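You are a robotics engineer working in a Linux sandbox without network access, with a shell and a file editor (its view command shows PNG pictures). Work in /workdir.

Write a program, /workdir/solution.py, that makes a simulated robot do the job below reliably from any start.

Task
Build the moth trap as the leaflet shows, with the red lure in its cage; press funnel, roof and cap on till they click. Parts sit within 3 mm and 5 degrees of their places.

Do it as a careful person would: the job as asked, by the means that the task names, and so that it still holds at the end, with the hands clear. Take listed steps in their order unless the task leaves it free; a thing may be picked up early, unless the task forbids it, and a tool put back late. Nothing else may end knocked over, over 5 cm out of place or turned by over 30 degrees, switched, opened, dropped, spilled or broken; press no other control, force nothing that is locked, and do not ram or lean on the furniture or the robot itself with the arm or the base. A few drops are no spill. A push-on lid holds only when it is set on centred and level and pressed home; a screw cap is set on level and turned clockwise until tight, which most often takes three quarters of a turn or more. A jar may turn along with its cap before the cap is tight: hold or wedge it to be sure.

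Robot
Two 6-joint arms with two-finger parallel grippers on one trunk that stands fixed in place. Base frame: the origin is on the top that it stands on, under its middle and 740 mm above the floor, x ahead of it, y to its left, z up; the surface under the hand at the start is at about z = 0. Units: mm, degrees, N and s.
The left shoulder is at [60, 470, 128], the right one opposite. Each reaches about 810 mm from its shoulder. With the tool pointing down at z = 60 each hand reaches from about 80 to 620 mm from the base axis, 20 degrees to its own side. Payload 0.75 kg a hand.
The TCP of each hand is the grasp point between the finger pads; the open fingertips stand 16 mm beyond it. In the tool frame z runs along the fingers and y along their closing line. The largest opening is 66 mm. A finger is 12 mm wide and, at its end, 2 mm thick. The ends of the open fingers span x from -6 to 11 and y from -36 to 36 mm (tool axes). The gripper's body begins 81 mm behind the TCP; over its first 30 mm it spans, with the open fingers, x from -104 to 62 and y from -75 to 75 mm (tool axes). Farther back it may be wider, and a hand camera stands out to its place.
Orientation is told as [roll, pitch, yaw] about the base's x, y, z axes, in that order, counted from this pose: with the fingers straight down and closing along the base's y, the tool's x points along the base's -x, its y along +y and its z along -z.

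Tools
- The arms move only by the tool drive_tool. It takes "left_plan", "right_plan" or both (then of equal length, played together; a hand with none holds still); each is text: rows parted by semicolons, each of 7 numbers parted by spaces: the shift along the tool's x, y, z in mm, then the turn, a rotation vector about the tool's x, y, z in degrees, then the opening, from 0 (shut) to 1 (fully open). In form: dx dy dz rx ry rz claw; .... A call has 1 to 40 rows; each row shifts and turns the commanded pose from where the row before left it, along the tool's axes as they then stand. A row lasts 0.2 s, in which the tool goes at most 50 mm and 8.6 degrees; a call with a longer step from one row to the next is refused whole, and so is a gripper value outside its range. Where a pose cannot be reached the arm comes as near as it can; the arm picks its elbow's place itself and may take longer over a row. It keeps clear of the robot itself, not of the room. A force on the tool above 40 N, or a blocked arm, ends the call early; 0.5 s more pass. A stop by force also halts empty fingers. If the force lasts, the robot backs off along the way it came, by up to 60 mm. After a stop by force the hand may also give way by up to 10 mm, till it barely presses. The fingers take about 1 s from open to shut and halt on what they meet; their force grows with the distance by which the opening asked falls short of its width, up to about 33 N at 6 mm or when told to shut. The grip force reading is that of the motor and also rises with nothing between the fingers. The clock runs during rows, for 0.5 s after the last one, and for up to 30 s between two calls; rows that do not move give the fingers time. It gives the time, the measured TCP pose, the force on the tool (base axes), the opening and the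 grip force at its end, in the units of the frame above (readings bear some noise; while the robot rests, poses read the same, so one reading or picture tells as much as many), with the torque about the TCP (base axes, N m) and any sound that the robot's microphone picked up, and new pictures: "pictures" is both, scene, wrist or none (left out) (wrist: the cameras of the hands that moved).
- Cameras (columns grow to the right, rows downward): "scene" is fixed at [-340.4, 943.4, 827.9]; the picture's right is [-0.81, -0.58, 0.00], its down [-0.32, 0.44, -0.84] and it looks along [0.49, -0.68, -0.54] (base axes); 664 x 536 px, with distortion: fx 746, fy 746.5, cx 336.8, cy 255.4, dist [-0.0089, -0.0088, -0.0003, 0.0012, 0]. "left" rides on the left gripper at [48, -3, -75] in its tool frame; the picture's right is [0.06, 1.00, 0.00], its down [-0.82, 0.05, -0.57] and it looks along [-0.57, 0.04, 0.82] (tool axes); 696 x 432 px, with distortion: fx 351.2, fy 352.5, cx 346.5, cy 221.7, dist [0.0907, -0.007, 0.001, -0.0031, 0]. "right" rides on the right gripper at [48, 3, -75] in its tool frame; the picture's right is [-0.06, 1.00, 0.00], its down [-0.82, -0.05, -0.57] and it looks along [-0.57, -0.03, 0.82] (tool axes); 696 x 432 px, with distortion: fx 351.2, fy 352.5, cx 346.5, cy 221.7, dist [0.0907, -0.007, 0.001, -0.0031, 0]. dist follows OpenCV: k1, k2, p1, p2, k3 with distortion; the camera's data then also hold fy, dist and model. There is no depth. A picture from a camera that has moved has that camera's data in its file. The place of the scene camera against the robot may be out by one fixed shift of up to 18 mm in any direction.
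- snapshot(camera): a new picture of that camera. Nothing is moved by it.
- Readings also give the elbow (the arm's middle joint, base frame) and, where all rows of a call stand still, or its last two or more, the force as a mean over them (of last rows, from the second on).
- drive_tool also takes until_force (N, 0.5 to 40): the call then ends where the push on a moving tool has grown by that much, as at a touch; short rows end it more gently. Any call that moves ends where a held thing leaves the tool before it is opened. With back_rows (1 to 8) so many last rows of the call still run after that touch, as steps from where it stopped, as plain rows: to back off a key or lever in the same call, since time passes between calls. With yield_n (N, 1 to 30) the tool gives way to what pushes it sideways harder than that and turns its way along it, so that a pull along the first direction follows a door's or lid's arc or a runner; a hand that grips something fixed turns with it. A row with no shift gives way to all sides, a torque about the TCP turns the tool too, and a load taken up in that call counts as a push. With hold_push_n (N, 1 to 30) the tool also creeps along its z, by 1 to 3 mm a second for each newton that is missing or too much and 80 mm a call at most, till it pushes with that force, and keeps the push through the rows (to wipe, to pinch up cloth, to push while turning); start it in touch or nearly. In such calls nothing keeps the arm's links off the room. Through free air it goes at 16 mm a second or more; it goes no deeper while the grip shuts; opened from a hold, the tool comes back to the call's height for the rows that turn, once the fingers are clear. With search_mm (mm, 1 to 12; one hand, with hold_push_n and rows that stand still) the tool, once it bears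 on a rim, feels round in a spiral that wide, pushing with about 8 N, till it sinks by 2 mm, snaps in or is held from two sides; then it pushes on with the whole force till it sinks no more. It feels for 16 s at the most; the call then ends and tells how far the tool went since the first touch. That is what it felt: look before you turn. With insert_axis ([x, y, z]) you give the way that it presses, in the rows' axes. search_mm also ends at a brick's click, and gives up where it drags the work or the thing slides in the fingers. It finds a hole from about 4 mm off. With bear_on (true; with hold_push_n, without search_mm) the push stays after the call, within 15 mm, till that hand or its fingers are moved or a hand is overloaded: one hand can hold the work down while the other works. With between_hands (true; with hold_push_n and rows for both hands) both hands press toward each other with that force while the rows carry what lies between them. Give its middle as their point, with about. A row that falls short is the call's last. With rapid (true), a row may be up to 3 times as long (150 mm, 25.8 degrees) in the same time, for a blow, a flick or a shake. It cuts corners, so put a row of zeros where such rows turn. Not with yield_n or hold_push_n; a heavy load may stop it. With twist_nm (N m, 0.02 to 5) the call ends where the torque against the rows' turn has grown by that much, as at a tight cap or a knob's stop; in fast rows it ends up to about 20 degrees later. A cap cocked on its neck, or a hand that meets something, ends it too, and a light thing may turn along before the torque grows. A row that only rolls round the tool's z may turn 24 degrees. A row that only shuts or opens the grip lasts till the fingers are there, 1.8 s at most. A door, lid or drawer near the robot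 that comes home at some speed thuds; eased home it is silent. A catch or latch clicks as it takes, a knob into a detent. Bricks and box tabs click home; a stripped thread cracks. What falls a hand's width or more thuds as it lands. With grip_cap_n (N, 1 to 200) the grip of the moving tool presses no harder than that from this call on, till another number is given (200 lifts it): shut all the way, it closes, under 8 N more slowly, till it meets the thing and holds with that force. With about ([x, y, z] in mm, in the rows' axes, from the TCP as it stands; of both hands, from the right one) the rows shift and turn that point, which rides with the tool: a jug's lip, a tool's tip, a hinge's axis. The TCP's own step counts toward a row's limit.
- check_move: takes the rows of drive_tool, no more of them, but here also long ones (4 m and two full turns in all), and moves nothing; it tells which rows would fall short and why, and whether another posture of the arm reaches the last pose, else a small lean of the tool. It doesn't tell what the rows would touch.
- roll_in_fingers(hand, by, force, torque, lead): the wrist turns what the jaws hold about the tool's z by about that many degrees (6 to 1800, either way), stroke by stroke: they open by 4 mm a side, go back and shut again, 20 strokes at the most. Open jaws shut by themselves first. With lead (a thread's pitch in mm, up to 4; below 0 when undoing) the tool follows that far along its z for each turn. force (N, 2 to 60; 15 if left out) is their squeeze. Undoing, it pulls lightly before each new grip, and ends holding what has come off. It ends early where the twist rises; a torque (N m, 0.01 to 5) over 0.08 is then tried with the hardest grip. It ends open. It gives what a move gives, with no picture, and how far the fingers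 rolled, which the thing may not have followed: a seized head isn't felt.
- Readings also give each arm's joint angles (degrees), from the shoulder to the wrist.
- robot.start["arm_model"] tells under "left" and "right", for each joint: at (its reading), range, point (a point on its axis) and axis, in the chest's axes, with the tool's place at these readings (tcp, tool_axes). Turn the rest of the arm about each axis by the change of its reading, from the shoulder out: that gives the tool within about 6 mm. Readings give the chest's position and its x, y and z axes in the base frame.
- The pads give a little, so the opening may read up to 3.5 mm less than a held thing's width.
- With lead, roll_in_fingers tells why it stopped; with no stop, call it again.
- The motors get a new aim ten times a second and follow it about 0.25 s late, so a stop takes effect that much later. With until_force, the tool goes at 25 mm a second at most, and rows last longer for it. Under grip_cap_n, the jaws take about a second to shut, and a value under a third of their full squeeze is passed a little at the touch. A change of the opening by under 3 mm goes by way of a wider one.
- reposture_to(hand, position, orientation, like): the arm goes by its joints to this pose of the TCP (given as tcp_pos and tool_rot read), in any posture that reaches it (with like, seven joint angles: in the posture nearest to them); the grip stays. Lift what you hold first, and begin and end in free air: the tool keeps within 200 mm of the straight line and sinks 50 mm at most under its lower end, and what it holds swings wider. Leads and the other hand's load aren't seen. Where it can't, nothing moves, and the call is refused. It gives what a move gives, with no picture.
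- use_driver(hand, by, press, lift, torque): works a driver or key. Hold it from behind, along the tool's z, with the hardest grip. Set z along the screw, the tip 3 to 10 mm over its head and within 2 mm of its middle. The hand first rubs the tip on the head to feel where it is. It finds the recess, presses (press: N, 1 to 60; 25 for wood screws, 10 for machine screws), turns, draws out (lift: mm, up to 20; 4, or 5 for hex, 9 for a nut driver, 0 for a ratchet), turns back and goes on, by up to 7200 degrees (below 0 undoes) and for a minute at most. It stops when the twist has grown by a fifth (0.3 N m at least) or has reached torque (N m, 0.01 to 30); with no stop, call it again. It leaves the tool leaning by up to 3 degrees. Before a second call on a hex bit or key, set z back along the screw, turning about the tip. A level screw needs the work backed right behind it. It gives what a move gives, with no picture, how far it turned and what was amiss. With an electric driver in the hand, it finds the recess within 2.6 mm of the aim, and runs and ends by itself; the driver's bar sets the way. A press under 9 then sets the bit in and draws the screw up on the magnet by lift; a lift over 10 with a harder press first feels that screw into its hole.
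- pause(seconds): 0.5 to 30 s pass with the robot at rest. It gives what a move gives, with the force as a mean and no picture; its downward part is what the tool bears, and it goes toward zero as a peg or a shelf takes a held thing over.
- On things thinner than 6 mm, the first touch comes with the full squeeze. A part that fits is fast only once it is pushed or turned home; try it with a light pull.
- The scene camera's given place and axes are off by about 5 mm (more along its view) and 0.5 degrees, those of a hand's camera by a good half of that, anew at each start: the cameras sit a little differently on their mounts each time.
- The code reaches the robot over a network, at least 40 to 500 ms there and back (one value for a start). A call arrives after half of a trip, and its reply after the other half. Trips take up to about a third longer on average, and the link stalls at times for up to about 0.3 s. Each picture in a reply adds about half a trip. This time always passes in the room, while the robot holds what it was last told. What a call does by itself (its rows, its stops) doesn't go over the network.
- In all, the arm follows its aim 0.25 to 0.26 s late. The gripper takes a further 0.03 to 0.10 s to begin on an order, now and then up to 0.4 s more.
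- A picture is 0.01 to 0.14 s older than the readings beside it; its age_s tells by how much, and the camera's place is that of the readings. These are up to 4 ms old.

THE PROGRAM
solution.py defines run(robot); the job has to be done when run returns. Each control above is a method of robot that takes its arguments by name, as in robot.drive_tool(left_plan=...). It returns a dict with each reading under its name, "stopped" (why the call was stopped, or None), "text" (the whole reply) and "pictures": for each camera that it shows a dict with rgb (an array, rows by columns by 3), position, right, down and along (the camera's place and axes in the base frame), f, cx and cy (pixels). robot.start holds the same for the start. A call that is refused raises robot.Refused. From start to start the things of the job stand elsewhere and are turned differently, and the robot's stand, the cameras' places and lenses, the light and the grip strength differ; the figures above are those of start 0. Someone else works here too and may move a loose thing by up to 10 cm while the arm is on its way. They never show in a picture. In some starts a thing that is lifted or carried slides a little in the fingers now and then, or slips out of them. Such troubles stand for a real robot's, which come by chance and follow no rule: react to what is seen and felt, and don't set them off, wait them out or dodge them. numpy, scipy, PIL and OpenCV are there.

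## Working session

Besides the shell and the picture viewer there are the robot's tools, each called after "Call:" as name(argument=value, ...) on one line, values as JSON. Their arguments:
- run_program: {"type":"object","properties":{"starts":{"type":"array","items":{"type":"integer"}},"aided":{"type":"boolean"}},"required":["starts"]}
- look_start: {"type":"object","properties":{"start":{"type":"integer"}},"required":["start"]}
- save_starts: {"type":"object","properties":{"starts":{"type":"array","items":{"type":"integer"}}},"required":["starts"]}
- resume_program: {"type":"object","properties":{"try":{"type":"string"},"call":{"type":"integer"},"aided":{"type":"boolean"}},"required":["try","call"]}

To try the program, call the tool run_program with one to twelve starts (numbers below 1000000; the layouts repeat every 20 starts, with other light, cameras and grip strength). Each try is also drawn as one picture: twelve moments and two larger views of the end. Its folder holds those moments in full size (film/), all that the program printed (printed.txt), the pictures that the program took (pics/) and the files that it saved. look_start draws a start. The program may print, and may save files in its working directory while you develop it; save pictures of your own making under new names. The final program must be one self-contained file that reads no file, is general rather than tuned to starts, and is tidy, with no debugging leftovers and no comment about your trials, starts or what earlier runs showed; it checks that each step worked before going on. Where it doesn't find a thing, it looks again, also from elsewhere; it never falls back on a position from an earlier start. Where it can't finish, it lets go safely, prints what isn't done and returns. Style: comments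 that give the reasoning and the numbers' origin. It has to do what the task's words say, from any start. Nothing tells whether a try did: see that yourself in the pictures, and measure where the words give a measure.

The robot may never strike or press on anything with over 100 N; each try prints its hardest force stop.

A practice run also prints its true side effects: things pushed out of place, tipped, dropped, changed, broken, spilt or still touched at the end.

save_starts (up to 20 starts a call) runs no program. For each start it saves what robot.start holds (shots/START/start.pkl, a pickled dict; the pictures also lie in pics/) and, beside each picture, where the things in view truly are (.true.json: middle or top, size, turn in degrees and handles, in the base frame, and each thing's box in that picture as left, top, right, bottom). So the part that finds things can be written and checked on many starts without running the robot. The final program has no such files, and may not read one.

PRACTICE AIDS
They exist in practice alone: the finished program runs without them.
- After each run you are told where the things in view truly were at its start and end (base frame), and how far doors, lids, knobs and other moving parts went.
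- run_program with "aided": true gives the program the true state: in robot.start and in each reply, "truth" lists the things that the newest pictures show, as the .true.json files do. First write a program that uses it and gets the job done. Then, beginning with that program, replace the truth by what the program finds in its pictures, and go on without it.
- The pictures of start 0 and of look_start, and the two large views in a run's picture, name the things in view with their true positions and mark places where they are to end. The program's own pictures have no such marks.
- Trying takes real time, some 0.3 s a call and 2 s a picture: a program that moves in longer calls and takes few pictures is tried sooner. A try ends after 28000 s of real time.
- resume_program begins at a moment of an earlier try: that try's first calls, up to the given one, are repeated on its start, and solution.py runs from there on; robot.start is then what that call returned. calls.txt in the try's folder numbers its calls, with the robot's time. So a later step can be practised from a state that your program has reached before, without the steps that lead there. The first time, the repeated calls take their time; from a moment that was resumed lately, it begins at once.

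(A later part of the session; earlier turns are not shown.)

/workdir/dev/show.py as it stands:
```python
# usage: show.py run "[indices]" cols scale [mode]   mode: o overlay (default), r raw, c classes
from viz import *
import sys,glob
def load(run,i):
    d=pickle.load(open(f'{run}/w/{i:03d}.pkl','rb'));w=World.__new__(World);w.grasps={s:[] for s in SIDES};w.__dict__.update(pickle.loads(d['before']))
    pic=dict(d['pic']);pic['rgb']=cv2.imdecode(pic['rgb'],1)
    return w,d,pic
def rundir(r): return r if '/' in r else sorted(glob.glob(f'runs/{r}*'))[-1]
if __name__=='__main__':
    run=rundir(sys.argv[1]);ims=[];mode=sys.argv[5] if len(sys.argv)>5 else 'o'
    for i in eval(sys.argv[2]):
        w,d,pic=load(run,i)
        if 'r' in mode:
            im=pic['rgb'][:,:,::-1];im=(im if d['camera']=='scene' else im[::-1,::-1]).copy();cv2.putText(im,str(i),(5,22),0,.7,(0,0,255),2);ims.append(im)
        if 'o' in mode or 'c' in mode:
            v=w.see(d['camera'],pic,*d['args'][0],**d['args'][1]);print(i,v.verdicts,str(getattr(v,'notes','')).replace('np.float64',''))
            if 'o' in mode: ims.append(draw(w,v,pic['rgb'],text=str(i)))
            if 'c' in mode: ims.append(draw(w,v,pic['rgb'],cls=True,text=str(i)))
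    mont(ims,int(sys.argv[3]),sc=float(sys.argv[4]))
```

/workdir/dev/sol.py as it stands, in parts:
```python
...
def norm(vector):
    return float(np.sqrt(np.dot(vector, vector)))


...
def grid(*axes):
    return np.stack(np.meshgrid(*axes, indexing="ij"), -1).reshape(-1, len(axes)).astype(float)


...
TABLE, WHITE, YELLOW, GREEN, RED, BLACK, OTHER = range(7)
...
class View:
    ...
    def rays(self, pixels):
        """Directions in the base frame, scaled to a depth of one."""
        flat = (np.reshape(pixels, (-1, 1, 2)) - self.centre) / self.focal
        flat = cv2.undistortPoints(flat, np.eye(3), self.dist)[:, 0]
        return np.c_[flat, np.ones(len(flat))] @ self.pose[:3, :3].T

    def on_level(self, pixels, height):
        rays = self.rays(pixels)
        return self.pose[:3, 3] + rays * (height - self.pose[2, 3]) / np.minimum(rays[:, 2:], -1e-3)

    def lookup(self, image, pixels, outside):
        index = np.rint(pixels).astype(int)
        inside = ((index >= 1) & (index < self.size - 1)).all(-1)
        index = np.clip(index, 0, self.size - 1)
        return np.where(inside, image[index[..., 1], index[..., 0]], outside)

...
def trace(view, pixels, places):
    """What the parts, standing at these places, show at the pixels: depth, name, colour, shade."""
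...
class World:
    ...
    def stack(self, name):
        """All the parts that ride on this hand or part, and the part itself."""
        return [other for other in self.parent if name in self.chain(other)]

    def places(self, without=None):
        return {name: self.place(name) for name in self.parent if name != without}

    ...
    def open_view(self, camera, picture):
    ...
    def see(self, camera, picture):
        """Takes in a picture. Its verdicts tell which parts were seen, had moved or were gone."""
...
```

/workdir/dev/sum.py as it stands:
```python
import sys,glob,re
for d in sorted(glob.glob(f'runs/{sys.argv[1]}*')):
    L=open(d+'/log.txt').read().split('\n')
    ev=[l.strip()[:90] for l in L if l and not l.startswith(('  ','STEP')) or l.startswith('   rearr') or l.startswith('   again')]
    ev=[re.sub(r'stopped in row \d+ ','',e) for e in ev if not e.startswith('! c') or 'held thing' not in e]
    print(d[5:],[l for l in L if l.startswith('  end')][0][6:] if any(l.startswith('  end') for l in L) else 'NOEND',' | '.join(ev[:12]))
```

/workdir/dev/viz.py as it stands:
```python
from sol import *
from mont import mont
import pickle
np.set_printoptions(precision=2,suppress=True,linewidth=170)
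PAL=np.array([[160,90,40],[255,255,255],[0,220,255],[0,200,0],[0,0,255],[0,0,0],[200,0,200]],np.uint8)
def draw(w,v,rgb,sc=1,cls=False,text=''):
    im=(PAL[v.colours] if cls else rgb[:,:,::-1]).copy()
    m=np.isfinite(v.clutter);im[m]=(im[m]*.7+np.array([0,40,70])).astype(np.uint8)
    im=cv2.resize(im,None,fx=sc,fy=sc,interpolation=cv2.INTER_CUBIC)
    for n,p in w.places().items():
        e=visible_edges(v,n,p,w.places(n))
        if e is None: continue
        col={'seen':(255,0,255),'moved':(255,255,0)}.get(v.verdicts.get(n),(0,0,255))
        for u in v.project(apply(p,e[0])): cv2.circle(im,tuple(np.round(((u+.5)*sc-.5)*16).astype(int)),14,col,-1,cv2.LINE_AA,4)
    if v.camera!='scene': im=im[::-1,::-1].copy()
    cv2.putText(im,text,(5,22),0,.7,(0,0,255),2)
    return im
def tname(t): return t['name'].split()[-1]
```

Call:
run_program(starts=[51,52,53,54,55,56,57,58,59,60,61,62], aided=true)

```text
start 51: the program ran to its end; ended at 391 s after 196 calls; force stops 0; side effects: none; picture: runs/027_start51/film.png
truly, at the start (base frame, mm): trap pot middle [204.0, 45.0, 53.0], turned 180.0 degrees; lure cage middle [287.0, -85.0, 27.0], turned -91.0 degrees; moth lure middle [162.0, 188.0, 11.0], turned -169.0 degrees; trap funnel middle [175.0, 284.0, 44.0], turned 85.0 degrees; trap roof middle [161.0, -214.0, 20.0], turned -166.0 degrees; trap cap middle [403.0, 11.0, 13.0], turned -79.0 degrees; trap leaflet middle [550.0, 287.0, 133.0], turned -92.0 degrees
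truly, at the end (base frame, mm): trap pot middle [204.0, 44.0, 53.0], turned 178.0 degrees; trap funnel middle [204.0, 44.0, 141.0], turned 66.0 degrees; trap roof middle [204.0, 44.0, 195.0], turned 156.0 degrees; trap cap middle [204.0, 44.0, 220.0], turned -71.0 degrees; trap leaflet middle [550.0, 287.0, 133.0], turned -92.0 degrees
[c196] The trap is built.

start 52: the program ran to its end; ended at 385 s after 210 calls; force stops 0; side effects: none; picture: runs/027_start52/film.png
truly, at the start (base frame, mm): trap pot middle [368.0, 396.0, 53.0], turned -60.0 degrees; lure cage middle [265.0, 201.0, 27.0], turned 148.0 degrees; moth lure middle [275.0, -13.0, 11.0], turned 49.0 degrees; trap funnel middle [81.0, 248.0, 44.0], turned 109.0 degrees; trap roof middle [484.0, -55.0, 20.0], turned 123.0 degrees; trap cap middle [180.0, 106.0, 13.0], turned 174.0 degrees; trap leaflet middle [600.0, 392.0, 133.0], turned -91.0 degrees
truly, at the end (base frame, mm): trap pot middle [368.0, 396.0, 53.0], turned -60.0 degrees; trap funnel middle [368.0, 396.0, 141.0], turned -165.0 degrees; trap roof middle [368.0, 396.0, 195.0], turned -165.0 degrees; trap cap middle [368.0, 396.0, 220.0], turned -129.0 degrees
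[c210] The trap is built.

start 53: the program ran to its end; ended at 419 s after 197 calls; force stops 0; side effects: none; picture: runs/027_start53/film.png
truly, at the start (base frame, mm): trap pot middle [318.0, -2.0, 53.0], turned 59.0 degrees; lure cage middle [133.0, 53.0, 27.0], turned -138.0 degrees; moth lure middle [109.0, -44.0, 11.0], turned 82.0 degrees; trap funnel middle [-53.0, 182.0, 44.0], turned 8.0 degrees; trap roof middle [38.0, -181.0, 20.0], turned -118.0 degrees; trap cap middle [225.0, -242.0, 13.0], turned 33.0 degrees; trap leaflet middle [329.0, 378.0, 133.0], turned -93.0 degrees
truly, at the end (base frame, mm): trap pot middle [314.0, -5.0, 53.0], turned 57.0 degrees; trap funnel middle [314.0, -5.0, 141.0], turned 65.0 degrees; trap roof middle [314.0, -5.0, 195.0], turned -115.0 degrees; trap cap middle [314.0, -5.0, 220.0], turned 37.0 degrees; trap leaflet middle [329.0, 378.0, 133.0], turned -93.0 degrees
[c197] The trap is built.

start 54: the program ran to its end; ended at 413 s after 201 calls; force stops 0; side effects: none; picture: runs/027_start54/film.png
truly, at the start (base frame, mm): trap pot middle [213.0, -8.0, 53.0], turned -167.0 degrees; lure cage middle [207.0, 105.0, 27.0], turned -20.0 degrees; moth lure middle [430.0, 189.0, 11.0], turned -90.0 degrees; trap funnel middle [254.0, 293.0, 44.0], turned -69.0 degrees; trap roof middle [412.0, -234.0, 20.0], turned 135.0 degrees; trap cap middle [392.0, -77.0, 13.0], turned 143.0 degrees; trap leaflet middle [559.0, 378.0, 133.0], turned -87.0 degrees
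truly, at the end (base frame, mm): trap pot middle [212.0, -7.0, 53.0], turned -166.0 degrees; trap funnel middle [212.0, -7.0, 141.0], turned -89.0 degrees; trap roof middle [212.0, -7.0, 195.0], turned -179.0 degrees; trap cap middle [212.0, -7.0, 220.0], turned 168.0 degrees; trap leaflet middle [559.0, 378.0, 133.0], turned -87.0 degrees
[c201] The trap is built.

start 55: the program ran to its end; ended at 442 s after 202 calls; force stops 0; side effects: none; picture: runs/027_start55/film.png
truly, at the start (base frame, mm): trap pot middle [190.0, 52.0, 53.0], turned 102.0 degrees; lure cage middle [376.0, 24.0, 27.0], turned 104.0 degrees; moth lure middle [211.0, 195.0, 11.0], turned -57.0 degrees; trap funnel middle [334.0, 350.0, 44.0], turned 50.0 degrees; trap roof middle [239.0, -159.0, 20.0], turned -127.0 degrees; trap cap middle [412.0, 92.0, 13.0], turned 134.0 degrees; trap leaflet middle [560.0, 327.0, 133.0], turned -89.0 degrees
truly, at the end (base frame, mm): trap pot middle [190.0, 51.0, 53.0], turned 103.0 degrees; trap funnel middle [190.0, 51.0, 141.0], turned -23.0 degrees; trap roof middle [190.0, 51.0, 195.0], turned -113.0 degrees; trap cap middle [190.0, 51.0, 220.0], turned 112.0 degrees
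[c202] The trap is built.

start 56: the program ran to its end; ended at 489 s after 217 calls; force stops 0; side effects: none; picture: runs/027_start56/film.png
truly, at the start (base frame, mm): trap pot middle [408.0, 75.0, 53.0], turned -97.0 degrees; lure cage middle [226.0, 118.0, 27.0], turned -87.0 degrees; moth lure middle [263.0, 52.0, 11.0], turned 91.0 degrees; trap funnel middle [300.0, 385.0, 44.0], turned 143.0 degrees; trap roof middle [302.0, -245.0, 20.0], turned -55.0 degrees; trap cap middle [472.0, -143.0, 13.0], turned -73.0 degrees; trap leaflet middle [650.0, 322.0, 133.0], turned -87.0 degrees
truly, at the end (base frame, mm): trap pot middle [182.0, -55.0, 53.0], turned -143.0 degrees; trap funnel middle [182.0, -55.0, 141.0], turned 72.0 degrees; trap roof middle [182.0, -55.0, 195.0], turned -18.0 degrees; trap cap middle [182.0, -55.0, 220.0], turned -41.0 degrees
[c217] The trap is built.

start 57: the program ran to its end; ended at 478 s after 218 calls; force stops 0; side effects: none; picture: runs/027_start57/film.png
truly, at the start (base frame, mm): trap pot middle [149.0, 60.0, 53.0], turned -176.0 degrees; lure cage middle [271.0, -23.0, 27.0], turned 166.0 degrees; moth lure middle [255.0, 254.0, 11.0], turned 103.0 degrees; trap funnel middle [139.0, 253.0, 44.0], turned 116.0 degrees; trap roof middle [41.0, -272.0, 20.0], turned -138.0 degrees; trap cap middle [241.0, -94.0, 13.0], turned 70.0 degrees; trap leaflet middle [395.0, 308.0, 133.0], turned -94.0 degrees
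truly, at the end (base frame, mm): trap pot middle [150.0, 60.0, 53.0], turned -177.0 degrees; trap funnel middle [150.0, 60.0, 141.0], turned 130.0 degrees; trap roof middle [150.0, 60.0, 195.0], turned 130.0 degrees; trap cap middle [150.0, 60.0, 220.0], turned 110.0 degrees; trap leaflet middle [395.0, 308.0, 133.0], turned -94.0 degrees
[c218] The trap is built.

start 58: the program ran to its end; ended at 672 s after 265 calls; force stops 0; side effects: none; picture: runs/027_start58/film.png
truly, at the start (base frame, mm): trap pot middle [286.0, 30.0, 53.0], turned 7.0 degrees; lure cage middle [96.0, 273.0, 27.0], turned -82.0 degrees; moth lure middle [126.0, 348.0, 11.0], turned 72.0 degrees; trap funnel middle [308.0, 298.0, 44.0], turned -150.0 degrees; trap roof middle [260.0, -232.0, 20.0], turned -40.0 degrees; trap cap middle [227.0, 158.0, 13.0], turned 31.0 degrees; trap leaflet middle [553.0, 322.0, 133.0], turned -91.0 degrees
truly, at the end (base frame, mm): trap pot middle [285.0, 29.0, 53.0], turned 7.0 degrees; trap funnel middle [285.0, 29.0, 141.0], turned -175.0 degrees; trap roof middle [285.0, 29.0, 195.0], turned 5.0 degrees; trap cap middle [285.0, 29.0, 220.0], turned 62.0 degrees; trap leaflet middle [553.0, 322.0, 133.0], turned -91.0 degrees
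[c265] The trap is built.

start 59: the program ran to its end; ended at 441 s after 215 calls; force stops 0; side effects: none; picture: runs/027_start59/film.png
truly, at the start (base frame, mm): trap pot middle [327.0, 105.0, 53.0], turned -1.0 degrees; lure cage middle [267.0, -13.0, 27.0], turned -159.0 degrees; moth lure middle [283.0, -60.0, 11.0], turned 58.0 degrees; trap funnel middle [342.0, 358.0, 44.0], turned 48.0 degrees; trap roof middle [500.0, -310.0, 20.0], turned -85.0 degrees; trap cap middle [183.0, -119.0, 13.0], turned -76.0 degrees; trap leaflet middle [600.0, 301.0, 133.0], turned -94.0 degrees
truly, at the end (base frame, mm): trap pot middle [328.0, 106.0, 53.0], turned -2.0 degrees; trap funnel middle [328.0, 106.0, 141.0], turned 9.0 degrees; trap roof middle [328.0, 106.0, 195.0], turned -81.0 degrees; trap cap middle [328.0, 106.0, 220.0], turned -43.0 degrees
[c215] The trap is built.

start 60: the program ran to its end; ended at 493 s after 252 calls; force stops 0; side effects: none; picture: runs/027_start60/film.png
truly, at the start (base frame, mm): trap pot middle [210.0, 71.0, 53.0], turned -122.0 degrees; lure cage middle [157.0, 288.0, 27.0], turned 98.0 degrees; moth lure middle [345.0, 164.0, 11.0], turned 8.0 degrees; trap funnel middle [290.0, 325.0, 44.0], turned 136.0 degrees; trap roof middle [273.0, -186.0, 20.0], turned 178.0 degrees; trap cap middle [348.0, 66.0, 13.0], turned -53.0 degrees; trap leaflet middle [559.0, 237.0, 133.0], turned -89.0 degrees
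truly, at the end (base frame, mm): trap pot middle [165.0, -30.0, 53.0], turned -109.0 degrees; trap funnel middle [165.0, -30.0, 141.0], turned 72.0 degrees; trap roof middle [165.0, -30.0, 195.0], turned 162.0 degrees; trap cap middle [165.0, -30.0, 220.0], turned -91.0 degrees
[c179] Trouble: the lure slipped out of the fingers.
[c252] The trap is built.

start 61: the program ran to its end; ended at 414 s after 216 calls; force stops 0; side effects: none; picture: runs/027_start61/film.png
truly, at the start (base frame, mm): trap pot middle [518.0, -6.0, 53.0], turned -81.0 degrees; lure cage middle [225.0, 157.0, 27.0], turned -89.0 degrees; moth lure middle [323.0, 185.0, 11.0], turned -119.0 degrees; trap funnel middle [272.0, 343.0, 44.0], turned -162.0 degrees; trap roof middle [306.0, -197.0, 20.0], turned 3.0 degrees; trap cap middle [389.0, 133.0, 13.0], turned -95.0 degrees; trap leaflet middle [618.0, 420.0, 133.0], turned -90.0 degrees
truly, at the end (base frame, mm): trap pot middle [205.0, -4.0, 53.0], turned -107.0 degrees; trap funnel middle [205.0, -4.0, 141.0], turned 165.0 degrees; trap roof middle [205.0, -4.0, 195.0], turned -15.0 degrees; trap cap middle [205.0, -4.0, 220.0], turned -122.0 degrees
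[c216] The trap is built.

start 62: the program ran to its end; ended at 652 s after 279 calls; force stops 0; side effects: none; picture: runs/027_start62/film.png
truly, at the start (base frame, mm): trap pot middle [421.0, 92.0, 53.0], turned 33.0 degrees; lure cage middle [413.0, -73.0, 27.0], turned -41.0 degrees; moth lure middle [296.0, 67.0, 11.0], turned 29.0 degrees; trap funnel middle [327.0, 373.0, 44.0], turned 115.0 degrees; trap roof middle [199.0, -170.0, 20.0], turned -24.0 degrees; trap cap middle [232.0, 114.0, 13.0], turned 112.0 degrees; trap leaflet middle [633.0, 366.0, 133.0], turned -92.0 degrees
truly, at the end (base frame, mm): trap pot middle [163.0, 2.0, 53.0], turned -12.0 degrees; lure cage middle [164.0, 2.0, 202.0], turned -11.0 degrees; trap funnel middle [163.0, 2.0, 141.0], turned 70.0 degrees; trap roof middle [163.0, 2.0, 195.0], turned -20.0 degrees; trap cap middle [163.0, 2.0, 220.0], turned -157.0 degrees
[c233] Trouble: the cap could not be gripped.
[c279] The trap is built.
```

```bash
cd /workdir; python dev/sum.py 027; grep -h "red " runs/027*/log.txt | tr '\n' ' '; echo; grep -h "seated" runs/027*/log.txt | awk '{print $2}' | sort | uniq -c; sed -n '/STEP cap/,$p' runs/027_start62/log.txt | grep -v settle | cut -c1-150 | head -50
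```

```text
027_start51  59 pictures, 555 s real, 59 s cpu The trap is built.
027_start52  74 pictures, 584 s real, 63 s cpu The trap is built.
027_start53  60 pictures, 554 s real, 54 s cpu The trap is built.
027_start54  66 pictures, 619 s real, 64 s cpu The trap is built.
027_start55  65 pictures, 597 s real, 63 s cpu The trap is built.
027_start56  68 pictures, 644 s real, 79 s cpu rearrange pot 13.6 6.0 [180. -60.  -0.] [0. 0. 1.] | The trap is built.
027_start57  68 pictures, 642 s real, 82 s cpu The trap is built.
027_start58  84 pictures, 769 s real, 83 s cpu The trap is built.
027_start59  67 pictures, 622 s real, 82 s cpu The trap is built.
027_start60  77 pictures, 661 s real, 79 s cpu rearrange pot 11.0 3.1 [160. -20.  -0.] [0. 0. 1.] | Trouble: the lure slipped out of the fingers. | The trap is built.
027_start61  69 pictures, 612 s real, 75 s cpu rearrange pot 22.8 3.7 [200.   0.  -0.] [0. 0. 1.] | The trap is built.
027_start62  97 pictures, 808 s real, 123 s cpu rearrange pot 13.0 8.8 [160.   0.  -0.] [0. 0. 1.] | Trouble: the cap could not be gripped. | The trap is built.
   red 0.43 1.0    red 0.46 1.0    red 0.47 1.0    red 0.52 1.0    red 0.29 1.0    red 0.51 1.0    red 0.46 1.0    red 0.41 1.0    red 0.35 1.0    red 0.31 1.0    red 0.41 1.0    red 0.48 1.0 
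     48 seen
STEP cap
   plan cap (3.9, 'left', 40, 0, 66.0)
  #64 c194 t454 left pot:g(-1,1,-0) funnel:s(-1,1,0) cap:s(-2,-1,-0)
  #65 c196 t457 left pot:g(-1,1,-0) funnel:t(-1,1,0) cap:s(-2,-1,-0)
  #66 c198 t460 left cap:g(-2,-1,-0)
  #67 c201 t468 scene funnel:s(-1,0,0) cap:s(-2,-1,-0)
  #68 c203 t473 left funnel:s(-1,0,0) cap:s(-2,-1,-0)
   plan cap (4.7, 'left', 40, 0, 66.0)
  #69 c205 t481 left funnel:s(-2,-0,0) cap:s(-3,-1,-0)
  #70 c207 t484 left funnel:t(-2,-0,0) cap:s(-3,-1,-0)
  #71 c209 t488 left pot:g(-2,-0,-0) cap:g(-3,-1,-0)
  #72 c212 t496 scene pot:t(-1,-0,-0) funnel:s(-1,-0,0) cap:s(-3,-1,-0)
  #73 c214 t501 left funnel:s(-2,-0,0) cap:s(-3,-0,-0)
   plan cap (np.float64(5.4), 'left', 50, 0, 66.0)
  #74 c216 t510 left pot:g(-1,-0,-0) funnel:s(-1,-0,0) cap:s(-2,-0,-0)
  #75 c218 t513 left cap:s(-2,-1,-0)
  #76 c221 t517 left cap:g(-2,-1,-0)
  #77 c224 t527 scene pot:s(-2,-0,-0) funnel:s(-2,-0,0) cap:s(-2,-1,-0)
  #78 c226 t532 left funnel:s(-2,-0,0) cap:s(-2,-0,-0)
   plan cap (5.8, 'left', 40, 0, 66.0)
  #79 c228 t539 left pot:g(-2,-0,-0) funnel:s(-2,-0,0) cap:s(-2,-1,-0)
  #80 c230 t542 left pot:g(-2,-0,-0) cap:s(-3,-1,-0)
  #81 c232 t545 left cap:g(-3,-1,-0)
Trouble: the cap could not be gripped.
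  #82 c235 t554 scene pot:s(-2,-0,-0) funnel:s(-2,-0,0) cap:s(-3,-1,-0)
STEP cap
   plan cap (6.6, 'left', 40, 0, 66.0)
  #83 c237 t562 left funnel:s(-2,-0,0) cap:s(-3,-1,-0)
  #84 c239 t565 left funnel:t(-2,-0,0) cap:s(-3,-1,-0)
  #85 c241 t568 left pot:g(-2,-0,-0) cap:g(-3,-1,-0)
  #86 c244 t577 scene pot:s(-2,-1,-0) funnel:s(-2,-0,0) cap:s(-3,-1,-0)
  #87 c246 t582 left funnel:s(-2,-0,0) cap:s(-3,-0,-0)
   plan cap (7.0, 'left', 50, 0, 66.0)
  #88 c248 t591 left funnel:s(-2,-0,0) roof:s(-2,-1,1) cap:s(-3,-1,-0) cage:s(-2,-1,0)
  #89 c250 t594 left funnel:s(-2,-1,0) cap:s(-3,-1,-0)
  #90 c252 t598 left pot:t(-2,-1,-0)
   grip True [-0.5  0.7 -0.8  0.3  0.1 -0.2] 1.5
  #91 c257 t604 left funnel:s(-2,-1,0) cap:s(0,1,1)
  #92 c260 t617 left roof:s(-2,-1,1) cap:s(-2,2,1) cage:s(-3,-1,0)
  #93 c262 t622 right roof:s(-2,-1,1) cap:s(-2,1,1) cage:s(-3,-1,0)
   doubt 0.42 [  16.4   -0.3   14.9 -156.   -19.8   73.6]
  #94 c264 t625 left roof:s(-2,-1,1) cap:s(-3,1,2)
  #95 c265 t625 right roof:s(-2,-1,1) cap:s(-3,0,1)
   doubt 0.37 [  16.4   -0.2   15.1 -154.9  -23.6   72.8]
   aim 2 0.4 -3.6
   dip 5.5 2.1 [ 0.9 -1.5] 1.9 
   dip 7.5 7.3 [ 1. -3.] -0.2 
   press 0 [-0.1 -0.2  1.6 -0.3 -0.1  0.1] [0.6, -2.5, 1.7] 
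   press 5 [-0.2 -0.1  1.1 -0.2 -0.   0. ] [-0.9, 2.3, 8.1] 
  ! c272 t636 None snap left [160.0, 2.9, 233.5] 40.2
```

```bash
cd /workdir; grep -v "settle\|press\|dip\|aim\|doubt" runs/027_start58/log.txt | cut -c1-130 | sed -n 12,125p
```

```text
  #11 c19 t44 scene pot:s(0,-4,-0) funnel:s(-0,-3,-0) roof:s(-2,-4,-0) cap:s(-0,-3,-0)
  #12 c20 t44 scene pot:s(0,-4,-0) funnel:s(-0,-3,-0) roof:s(-2,-4,-0) cap:s(-0,-3,-0)
  #13 c22 t55 left pot:s(0,-3,-0) roof:s(-2,-4,-0)
  #14 c25 t65 right pot:s(0,-3,-0) funnel:s(-0,-3,-0) roof:s(-2,-4,-0) cap:t(-0,-3,-0)
  #15 c28 t74 left pot:s(0,-4,-0) funnel:s(-0,-3,-0) roof:s(-2,-4,-0) cap:s(-0,-3,-0)
  #16 c31 t84 right funnel:s(-0,-3,-0) roof:s(-2,-4,-0) cap:s(-0,-3,-0) lure:s(-0,-2,-0)
  #17 c34 t95 left roof:s(-2,-4,-0) cap:s(-0,-3,-0)
  #18 c37 t107 right pot:t(0,-4,-0)
  #19 c40 t121 left pot:s(0,-4,-0)
  #20 c43 t130 right roof:s(-2,-4,-0)
  #21 c46 t134 left funnel:s(0,-3,-0)
  #22 c49 t141 right roof:s(-2,-4,-0)
  #23 c52 t150 left funnel:s(0,-3,-0)
  #24 c54 t156 left pot:s(0,-3,-0) roof:s(-2,-4,-0) cap:s(-0,-3,-0)
  #25 c57 t168 right pot:s(0,-3,-0) roof:s(-1,-3,-0) cap:s(0,-3,-0)
  #26 c60 t178 left pot:s(0,-3,-0) roof:s(-1,-3,-0) cap:s(0,-3,-0)
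  #27 c63 t192 right funnel:s(0,-3,-0) roof:s(-1,-3,-0) cap:s(0,-3,-0)
  #28 c66 t205 left pot:s(0,-3,-0) roof:s(-1,-3,-0)
  #29 c69 t216 right pot:s(0,-3,-0) roof:s(-1,-3,-0)
  #30 c72 t227 left roof:s(-1,-4,-0) cap:s(0,-3,-0)
  #31 c75 t240 right roof:s(-1,-4,-0)
  #32 c78 t254 left pot:s(1,-3,-0) funnel:s(1,-3,-0) roof:s(-1,-4,-0) cap:s(0,-3,-0) lure:s(1,-3,-0)
  #33 c83 t283 right funnel:s(1,-3,-0) roof:s(-1,-4,-0)
  #34 c88 t310 left funnel:s(1,-3,-0) cap:s(0,-3,-0) lure:s(1,-3,-0) cage:m(0,-2,-1)
STEP funnel
   plan funnel (0.1, 'left', 20, 0, 66.0)
  #35 c90 t327 left funnel:s(0,-3,-0) cap:s(0,-3,-0)
  #36 c92 t330 left funnel:s(0,-2,-0) cap:s(0,-3,-0)
  #37 c94 t332 left funnel:s(0,-2,-0)
   grip True [-0.9 -0.4 -0.  -0.2 -0.  -0.2] 2.5
  #38 c99 t339 left funnel:s(1,-2,0) cap:s(0,-3,-0)
  #39 c101 t346 left funnel:s(0,-3,1) roof:s(-1,-4,-0)
  #40 c103 t351 right pot:s(0,-3,-0) funnel:s(1,-3,1)
  #41 c106 t363 right pot:s(0,-4,-0) funnel:s(0,-3,1) cap:s(0,-3,-0)
  #42 c109 t366 left funnel:s(0,-2,-0)
  #43 c110 t366 right pot:s(-0,-4,-0) funnel:s(1,-3,0) cap:s(0,-3,-0)
  #44 c113 t379 right pot:s(0,-4,-0) funnel:s(1,-3,1)
  ! c124 t392 None snap left [249.0, -16.6, 162.6] 10.8
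  #45 c129 t399 right pot:s(0,-3,-0) funnel:s(0,-3,1) lure:s(1,-3,-0)
   seated seen [-0.1 -0.2  0.8  0.1  0.2  0.3]
STEP roof
   plan roof (0.9, 'right', 20, 0, 66.0)
  #46 c132 t410 right roof:s(-1,-4,-0)
  #47 c134 t412 right roof:s(-1,-4,-0)
  #48 c136 t415 right roof:s(-1,-4,-0)
   grip True [-0.2  0.6 -1.3 -0.2  0.3  0.2] 5.6
  #49 c142 t422 right roof:s(-1,-4,-0)
  #50 c144 t430 right roof:s(1,-3,0)
  #51 c146 t436 left funnel:s(0,-3,-0) roof:s(1,-4,0)
  #52 c148 t446 left funnel:s(0,-3,-0) roof:s(1,-3,-0)
  #53 c152 t451 right roof:s(-0,-5,-1)
  #54 c153 t451 left roof:s(-0,-4,-2)
  #55 c155 t462 left funnel:s(0,-3,-0) roof:s(0,-4,-1)
  ! c163 t471 None snap right [283.5, 26.5, 219.5] 40.5
  #56 c168 t478 left roof:s(0,-4,0)
   seated seen [-0.  -0.4 -0.1 -0.1 -0.  -0.1]
STEP cage
   plan cage (np.float64(2.7), 'left', 20, 0, 66.0)
  #57 c171 t492 left cage:s(0,-2,-1)
  #58 c173 t495 left cage:s(0,-2,-1)
  #59 c175 t497 left cage:s(0,-2,-1)
   grip True [0.5 0.3 0.2 0.2 0.  0.3] 1.9
  #60 c180 t503 left cage:s(1,-2,-1)
  #61 c182 t510 left roof:s(0,-3,0) cage:s(0,-3,1)
  #62 c184 t516 right roof:s(0,-3,0) cage:s(-0,-3,0) lure:s(1,-3,-0)
  #63 c188 t520 left roof:s(0,-3,0) cage:s(0,-3,1)
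  #64 c189 t520 right roof:s(0,-3,0) cage:s(0,-3,0) lure:s(1,-3,-0)
  #65 c198 t533 right roof:s(1,-3,0) cage:s(0,-3,0) lure:s(1,-3,-0)
   seated seen [ 0.6 -0.9  0.4 -0.3 -1.9 -0. ]
STEP lure
   plan lure (np.float64(9.5), 'left', 50, 0, 66.0)
  #66 c201 t547 left
  #67 c203 t549 left lure:s(1,-3,-0)
  #68 c205 t551 left lure:s(1,-3,-0)
   grip True [ 0.3  0.6  1.1  0.3 -0.1  0.1] 1.2
  #69 c211 t558 left lure:s(2,-2,0)
  #70 c214 t573 left roof:s(1,-3,0) cage:s(-0,-3,-0) lure:s(-0,-3,1)
  #71 c216 t579 right roof:s(1,-3,0) cage:s(-0,-3,-0) lure:s(-0,-3,1)
  #72 c218 t582 left roof:s(1,-3,0) cage:s(-0,-3,-0) lure:s(-0,-3,1)
  #73 c219 t582 right roof:s(0,-3,0) cage:s(-0,-3,-0) lure:s(0,-3,0)
  #74 c231 t606 left roof:s(1,-3,0) cage:s(-0,-3,-0)
   red 0.41 1.0
STEP cap
   plan cap (np.float64(3.3), 'left', 30, 0, 66.0)
  #75 c233 t615 left pot:t(1,-2,-0) funnel:s(1,-2,-0) cap:s(0,-3,-0)
  #76 c236 t619 left pot:t(1,-2,-0) funnel:s(1,-2,0) cap:s(0,-4,-0)
  #77 c238 t622 left
   grip True [ 0.2 -0.6  1.1 -0.  -0.  -0.1] 0.7
  #78 c243 t628 left pot:s(0,-2,-0) cap:s(0,-3,1)
  #79 c245 t636 left roof:s(1,-4,0) cap:s(0,-3,0) cage:s(0,-4,-0)
  #80 c247 t642 right roof:s(1,-3,0) cap:s(1,-3,0) cage:s(-0,-3,0)
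  #81 c249 t644 left roof:s(1,-3,0) cap:s(0,-3,-0)
  #82 c250 t644 right roof:s(0,-3,0) cap:s(0,-3,1)
  ! c258 t655 None snap left [286.3, 26.0, 234.0] 40.2
  #83 c263 t661 right roof:s(0,-3,0) cap:s(0,-3,0)
   seated seen [ 0.1  0.1 -0.1  0.3 -0.6  0. ]
The trap is built.
  leaflet [557.  310.7   0. ] -88.0
  end: 84 pictures, 769 s real, 83 s cpu
```

```bash
cd /workdir; export OMP_NUM_THREADS=1; python dev/show.py 027_start62 "[64,66,76]" 3 0.62 roc 2>&1 | cut -c1-300; cp dev/v/a.png dev/v/b.png; python dev/show.py 027_start58 "[0,7,8,11,13,32]" 3 0.62 r
```

```text
64 {'pot': 'gone', 'funnel': 'seen', 'roof': None, 'cap': 'seen', 'cage': 'hidden', 'lure': 'hidden'} [('funnel', (0.52), (0.97), (0.02), (0.86), (12.6)), ('cap', (0.6), (1.0), (0.01), (0.98), (6.5))]
66 {'pot': None, 'funnel': 'hidden', 'roof': 'hidden', 'cap': 'gone', 'cage': 'hidden', 'lure': 'hidden'} 
76 {'pot': None, 'funnel': 'hidden', 'roof': 'hidden', 'cap': 'gone', 'cage': 'hidden', 'lure': 'hidden'} 
```

View /workdir/dev/v/b.png

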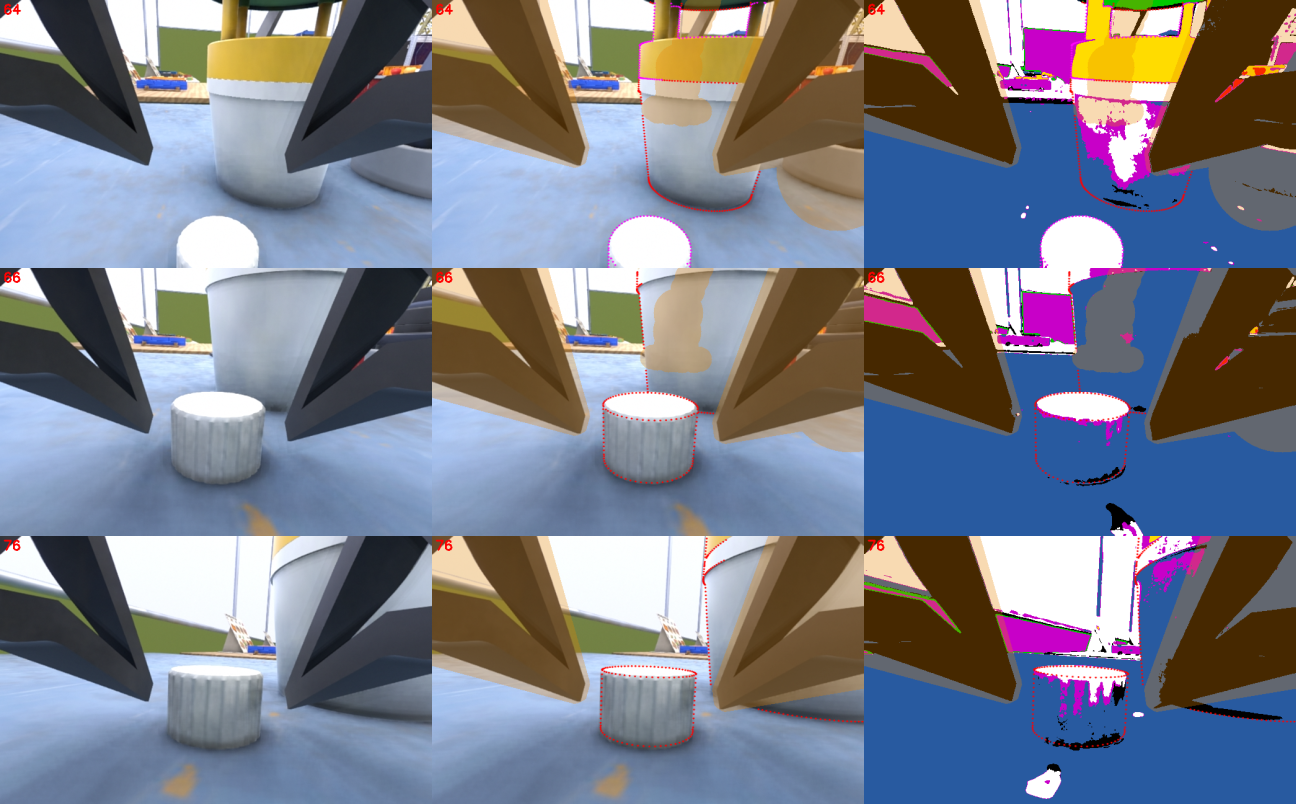

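View /workdir/dev/v/a.png

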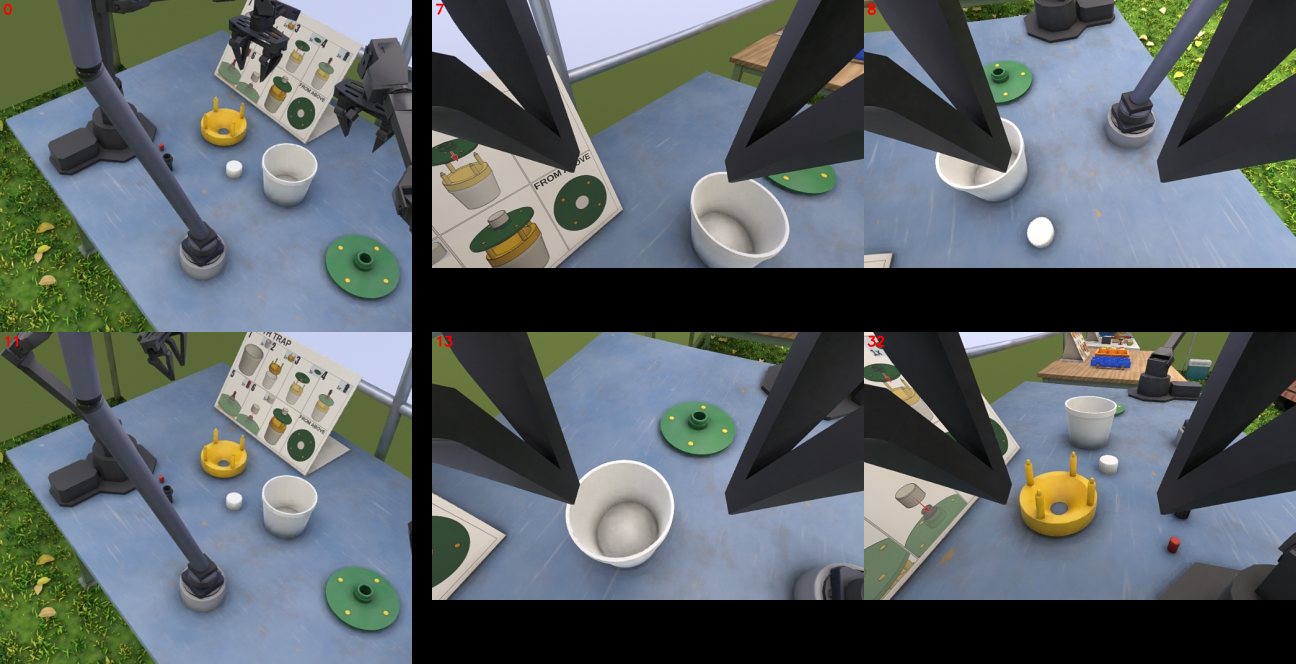

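```bash
cd /workdir; export OMP_NUM_THREADS=1; cat > dev/t24.py <<'EOF'
from show import *
# colour scales of white parts' sides against the table, over recorded runs
def scales(v):
    red, green, blue = np.moveaxis(np.log(v.image + 4), -1, 0)
    return np.stack([blue - red, green - (red + blue) / 2, np.log(v.image.mean(2) + 4)], -1)
run=rundir(sys.argv[1])
for i in eval(sys.argv[2]):
    w,d,pic=load(run,i);v=w.open_view(d['camera'],pic);S=scales(v);tone=w.tone[d['camera']]
    px=grid(np.arange(4,v.size[0]-4,4),np.arange(4,v.size[1]-4,4));ok=v.lookup(v.clutter,px,0)==np.inf;px=px[ok]
    dep,names,col,sh=trace(v,px,w.places());s=S[px[:,1].astype(int),px[:,0].astype(int)]-tone
    print(i,'tone',tone.round(2))
    P=v.on_level(px,0);tb=(names=='')&(P[:,0]>-40)&(P[:,0]<600)&(abs(P[:,1])<500)&(v.rays(px)[:,2]<-0.05)
    for lab,m in [('table',tb)]+[(n,(names==n)&(abs(sh)<.5)) for n in ('pot','cap')]:
        if m.sum()>10: print('  ',lab,m.sum(),*[np.percentile(s[m,k],[5,25,50,75,95]).round(2).tolist() for k in range(3)])
EOF
python dev/t24.py 027_start62 "[63,64,65,66,76,90]"; python dev/t24.py 027_start58 "[76,77]"
```

```text
63 tone [ 0.36 -0.02  5.2 ]
   table 6997 [-0.07, -0.03, -0.0, 0.02, 0.06] [-0.01, -0.0, 0.0, 0.0, 0.01] [-0.06, -0.02, 0.0, 0.04, 0.09]
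64 tone [ 0.29 -0.02  5.37]
   table 5908 [-0.03, 0.01, 0.04, 0.06, 0.09] [-0.01, -0.01, -0.0, 0.0, 0.01] [-0.38, -0.2, -0.09, -0.06, 0.02]
   pot 1299 [-0.19, -0.15, -0.13, -0.09, -0.02] [0.0, 0.01, 0.02, 0.02, 0.03] [-0.93, -0.43, -0.22, -0.14, -0.02]
65 tone [ 0.28 -0.02  5.35]
   table 6248 [-0.01, 0.03, 0.06, 0.09, 0.12] [-0.01, -0.01, -0.0, 0.0, 0.01] [-0.45, -0.26, -0.17, -0.1, -0.01]
   pot 1299 [-0.18, -0.15, -0.12, -0.08, 0.01] [0.0, 0.01, 0.01, 0.02, 0.03] [-0.91, -0.42, -0.23, -0.18, 0.0]
   cap 685 [-0.18, -0.16, -0.13, -0.12, -0.08] [0.0, 0.01, 0.02, 0.02, 0.03] [-0.48, -0.33, -0.29, -0.23, -0.15]
66 tone [ 0.23 -0.01  5.41]
   table 7099 [0.0, 0.1, 0.13, 0.17, 0.19] [-0.03, -0.02, -0.02, -0.01, 0.0] [-0.65, -0.51, -0.37, -0.2, -0.04]
   pot 1314 [-0.13, -0.1, -0.08, -0.04, 0.0] [-0.01, -0.0, 0.0, 0.01, 0.01] [-0.64, -0.38, -0.2, -0.16, 0.02]
   cap 885 [-0.13, -0.1, -0.09, -0.07, -0.05] [-0.0, 0.0, 0.01, 0.01, 0.02] [-0.73, -0.51, -0.44, -0.37, -0.25]
76 tone [ 0.24 -0.02  5.41]
   table 6784 [-0.02, 0.08, 0.12, 0.15, 0.19] [-0.02, -0.01, -0.01, -0.0, 0.01] [-0.61, -0.52, -0.45, -0.28, -0.05]
   pot 1073 [-0.16, -0.12, -0.1, -0.03, -0.0] [-0.0, 0.0, 0.01, 0.01, 0.02] [-1.19, -0.64, -0.18, -0.09, 0.1]
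   cap 1002 [-0.16, -0.12, -0.1, -0.08, -0.06] [0.01, 0.02, 0.02, 0.03, 0.03] [-0.78, -0.58, -0.5, -0.4, -0.2]
90 tone [ 0.3  -0.03  5.24]
   table 6763 [-0.05, 0.0, 0.03, 0.07, 0.1] [-0.01, -0.01, -0.0, 0.0, 0.02] [-0.4, -0.33, -0.28, -0.02, 0.18]
   pot 1219 [-0.21, -0.18, -0.17, -0.16, -0.1] [0.01, 0.02, 0.03, 0.03, 0.04] [-0.45, -0.08, 0.0, 0.06, 0.23]
   cap 847 [-0.18, -0.16, -0.15, -0.14, -0.11] [0.01, 0.02, 0.02, 0.03, 0.03] [-0.65, -0.43, -0.34, -0.27, -0.17]
76 tone [ 0.24 -0.03  5.12]
   table 6779 [-0.03, 0.04, 0.07, 0.12, 0.16] [-0.01, -0.0, 0.0, 0.01, 0.01] [-0.52, -0.41, -0.28, -0.11, -0.01]
   pot 2458 [-0.25, -0.22, -0.2, -0.18, -0.09] [0.01, 0.02, 0.03, 0.03, 0.05] [-0.71, -0.22, -0.07, 0.0, 0.12]
   cap 472 [-0.23, -0.21, -0.19, -0.17, -0.14] [0.01, 0.02, 0.03, 0.03, 0.04] [-0.38, -0.3, -0.25, -0.18, -0.07]
77 tone [ 0.22 -0.03  5.2 ]
   table 7093 [-0.01, 0.08, 0.09, 0.12, 0.15] [-0.01, -0.0, 0.0, 0.01, 0.02] [-0.79, -0.63, -0.48, -0.22, -0.04]
   pot 2068 [-0.21, -0.18, -0.17, -0.13, -0.07] [0.01, 0.02, 0.02, 0.03, 0.05] [-0.91, -0.37, -0.14, -0.05, 0.04]
   cap 872 [-0.2, -0.17, -0.15, -0.14, -0.07] [0.01, 0.02, 0.03, 0.03, 0.04] [-0.86, -0.56, -0.45, -0.38, -0.29]
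```

```bash
cd /workdir; export OMP_NUM_THREADS=1; nproc; cat > dev/t25.py <<'EOF'
from show import *
from multiprocessing import Pool
# caches colour scales by predicted class, for tuning the tone
def one(a):
    run,i=a
    w,d,pic=load(run,i);prev=w.tone[d['camera']].copy();v=w.see(d['camera'],pic)
    red, green, blue = np.moveaxis(np.log(v.image + 4), -1, 0)
    S=np.stack([blue - red, green - (red + blue) / 2, np.log(v.image.mean(2) + 4)], -1)
    px=grid(np.arange(4,v.size[0]-4,5),np.arange(4,v.size[1]-4,5));px=px[v.lookup(v.clutter,px,0)==np.inf]
    pl={n:p for n,p in w.places().items()}
    dep,names,col,sh=trace(v,px,pl)
    for dx in ([2,0],[-2,0],[0,2],[0,-2]): 
        c2=trace(v,px+dx,pl)[2];col=np.where(c2==col,col,-1)
    P=v.on_level(px,0);rz=v.rays(px);rz=rz[:,2]/np.linalg.norm(rz,axis=1)
    on=(P[:,0]>-40)&(P[:,0]<640)&(abs(P[:,1])<560)&(rz<-0.01)
    col=np.where((col==TABLE)&~on,-1,col)
    for n in w.lost: col=np.where(names==n,-1,col)
    return dict(run=run,i=i,cam=d['camera'],s=S[px[:,1].astype(int),px[:,0].astype(int)].astype(np.float32),col=col.astype(np.int8),names=names.astype('S6'),on=on,rz=rz.astype(np.float32),tone=w.tone[d['camera']],prev=prev)
if __name__=='__main__':
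    jobs=[(r,i) for r in sorted(glob.glob('runs/027*')+glob.glob('runs/026*')+glob.glob('runs/022*')+glob.glob('runs/023_start2[056]')) for i in range(12,len(glob.glob(r+'/w/*.pkl')))]
    print(len(jobs))
    with Pool(4) as p: R=p.map(one,jobs,8)
    pickle.dump(R,open('dev/tones.pkl','wb'))
EOF
time python dev/t25.py
```

```text
1
1403
real	8m8.163s
user	15m32.102s
sys	0m20.539s
```

```bash
cd /workdir; export OMP_NUM_THREADS=1; cat > dev/t26.py <<'EOF'
from show import *
R=pickle.load(open('dev/tones.pkl','rb'))
def classify(s,tone,p):
    b,g,l=(s-tone).T
    c=np.full(len(b),OTHER)
    c[(b>p['t'])&(abs(g)<.12)]=TABLE
    c[(b<p['w'])&(b>-.7)&(abs(g)<.1)&(l>p['wl'])]=WHITE
    c[(b>-.75)&(abs(g)<.2)&((l<p['k1'])|(l<p['k2'])&(b<p['kb']))]=BLACK
    return c
P0=dict(t=-.12,w=-.15,wl=-.5,k1=-1.05,k2=-.5,kb=-.1)
def pix(r):
    s=r['s'][r['on']];s=s[(s[:,0]>.2)&(abs(s[:,1])<.15)&(s[:,2]>4.1)]
    return np.median(s,0) if len(s)>150 else r['tone']
def report(lab,f,p=P0):
    A={k:[] for k in ('T>T','T>W','T>K','cap>W','cap>T','cap>K','pot>W','pot>T','K>K','K>T')}
    for r in R:
        c=classify(r['s'],f(r),p)
        for key,m in (('T',r['col']==TABLE),('cap',(r['col']==WHITE)&(r['names']==b'cap')),('pot',(r['col']==WHITE)&(r['names']==b'pot')),('K',r['col']==BLACK)):
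            if m.sum()>25:
                for k2,cc in (('T',TABLE),('W',WHITE),('K',BLACK)):
                    if f'{key}>{k2}' in A: A[f'{key}>{k2}'].append((c[m]==cc).mean())
    print(lab)
    for k,a in A.items():
        good=k in('T>T','cap>W','pot>W','K>K');print('   ',k,len(a),(100*np.percentile(a,[50,10,3,1,0] if good else [50,90,97,99,100])).round().astype(int).tolist(),end=';')
    print()
if __name__=='__main__':
    report('now',lambda r:r['tone'])
    report('pix',pix)
    report('pix colour, old light',lambda r:np.r_[pix(r)[:2],r['tone'][2]])
    report('pix, wl -.7',pix,{**P0,'wl':-.7,'k2':-.7})
EOF
python dev/t26.py
```

```text
now
    T>T 1386 [99, 92, 74, 64, 2];    T>W 1386 [0, 1, 4, 13, 25];    T>K 1386 [0, 1, 2, 4, 14];    cap>W 470 [100, 98, 92, 65, 20];    cap>T 470 [0, 0, 0, 8, 14];    cap>K 470 [0, 1, 3, 9, 18];    pot>W 476 [97, 51, 4, 0, 0];    pot>T 476 [0, 16, 41, 75, 97];    K>K 473 [98, 90, 72, 50, 25];    K>T 473 [0, 3, 4, 6, 15];
pix
    T>T 1386 [99, 92, 74, 64, 2];    T>W 1386 [0, 1, 4, 13, 25];    T>K 1386 [0, 1, 2, 4, 11];    cap>W 470 [100, 99, 98, 95, 81];    cap>T 470 [0, 0, 0, 0, 4];    cap>K 470 [0, 0, 1, 2, 4];    pot>W 476 [97, 71, 19, 0, 0];    pot>T 476 [0, 8, 19, 45, 97];    K>K 473 [98, 90, 77, 54, 19];    K>T 473 [0, 3, 4, 6, 11];
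pix colour, old light
    T>T 1386 [99, 92, 74, 64, 2];    T>W 1386 [0, 1, 4, 13, 25];    T>K 1386 [0, 1, 2, 4, 14];    cap>W 470 [100, 99, 95, 87, 80];    cap>T 470 [0, 0, 0, 0, 4];    cap>K 470 [0, 1, 3, 10, 19];    pot>W 476 [97, 69, 10, 0, 0];    pot>T 476 [0, 7, 16, 44, 97];    K>K 473 [99, 89, 72, 50, 19];    K>T 473 [0, 2, 3, 6, 11];
pix, wl -.7
    T>T 1386 [99, 92, 74, 64, 2];    T>W 1386 [0, 1, 5, 14, 25];    T>K 1386 [0, 0, 1, 2, 5];    cap>W 470 [100, 100, 99, 95, 81];    cap>T 470 [0, 0, 0, 0, 4];    cap>K 470 [0, 0, 0, 0, 0];    pot>W 476 [99, 76, 28, 4, 0];    pot>T 476 [0, 8, 22, 52, 97];    K>K 473 [95, 79, 55, 35, 19];    K>T 473 [0, 3, 4, 6, 11];
```

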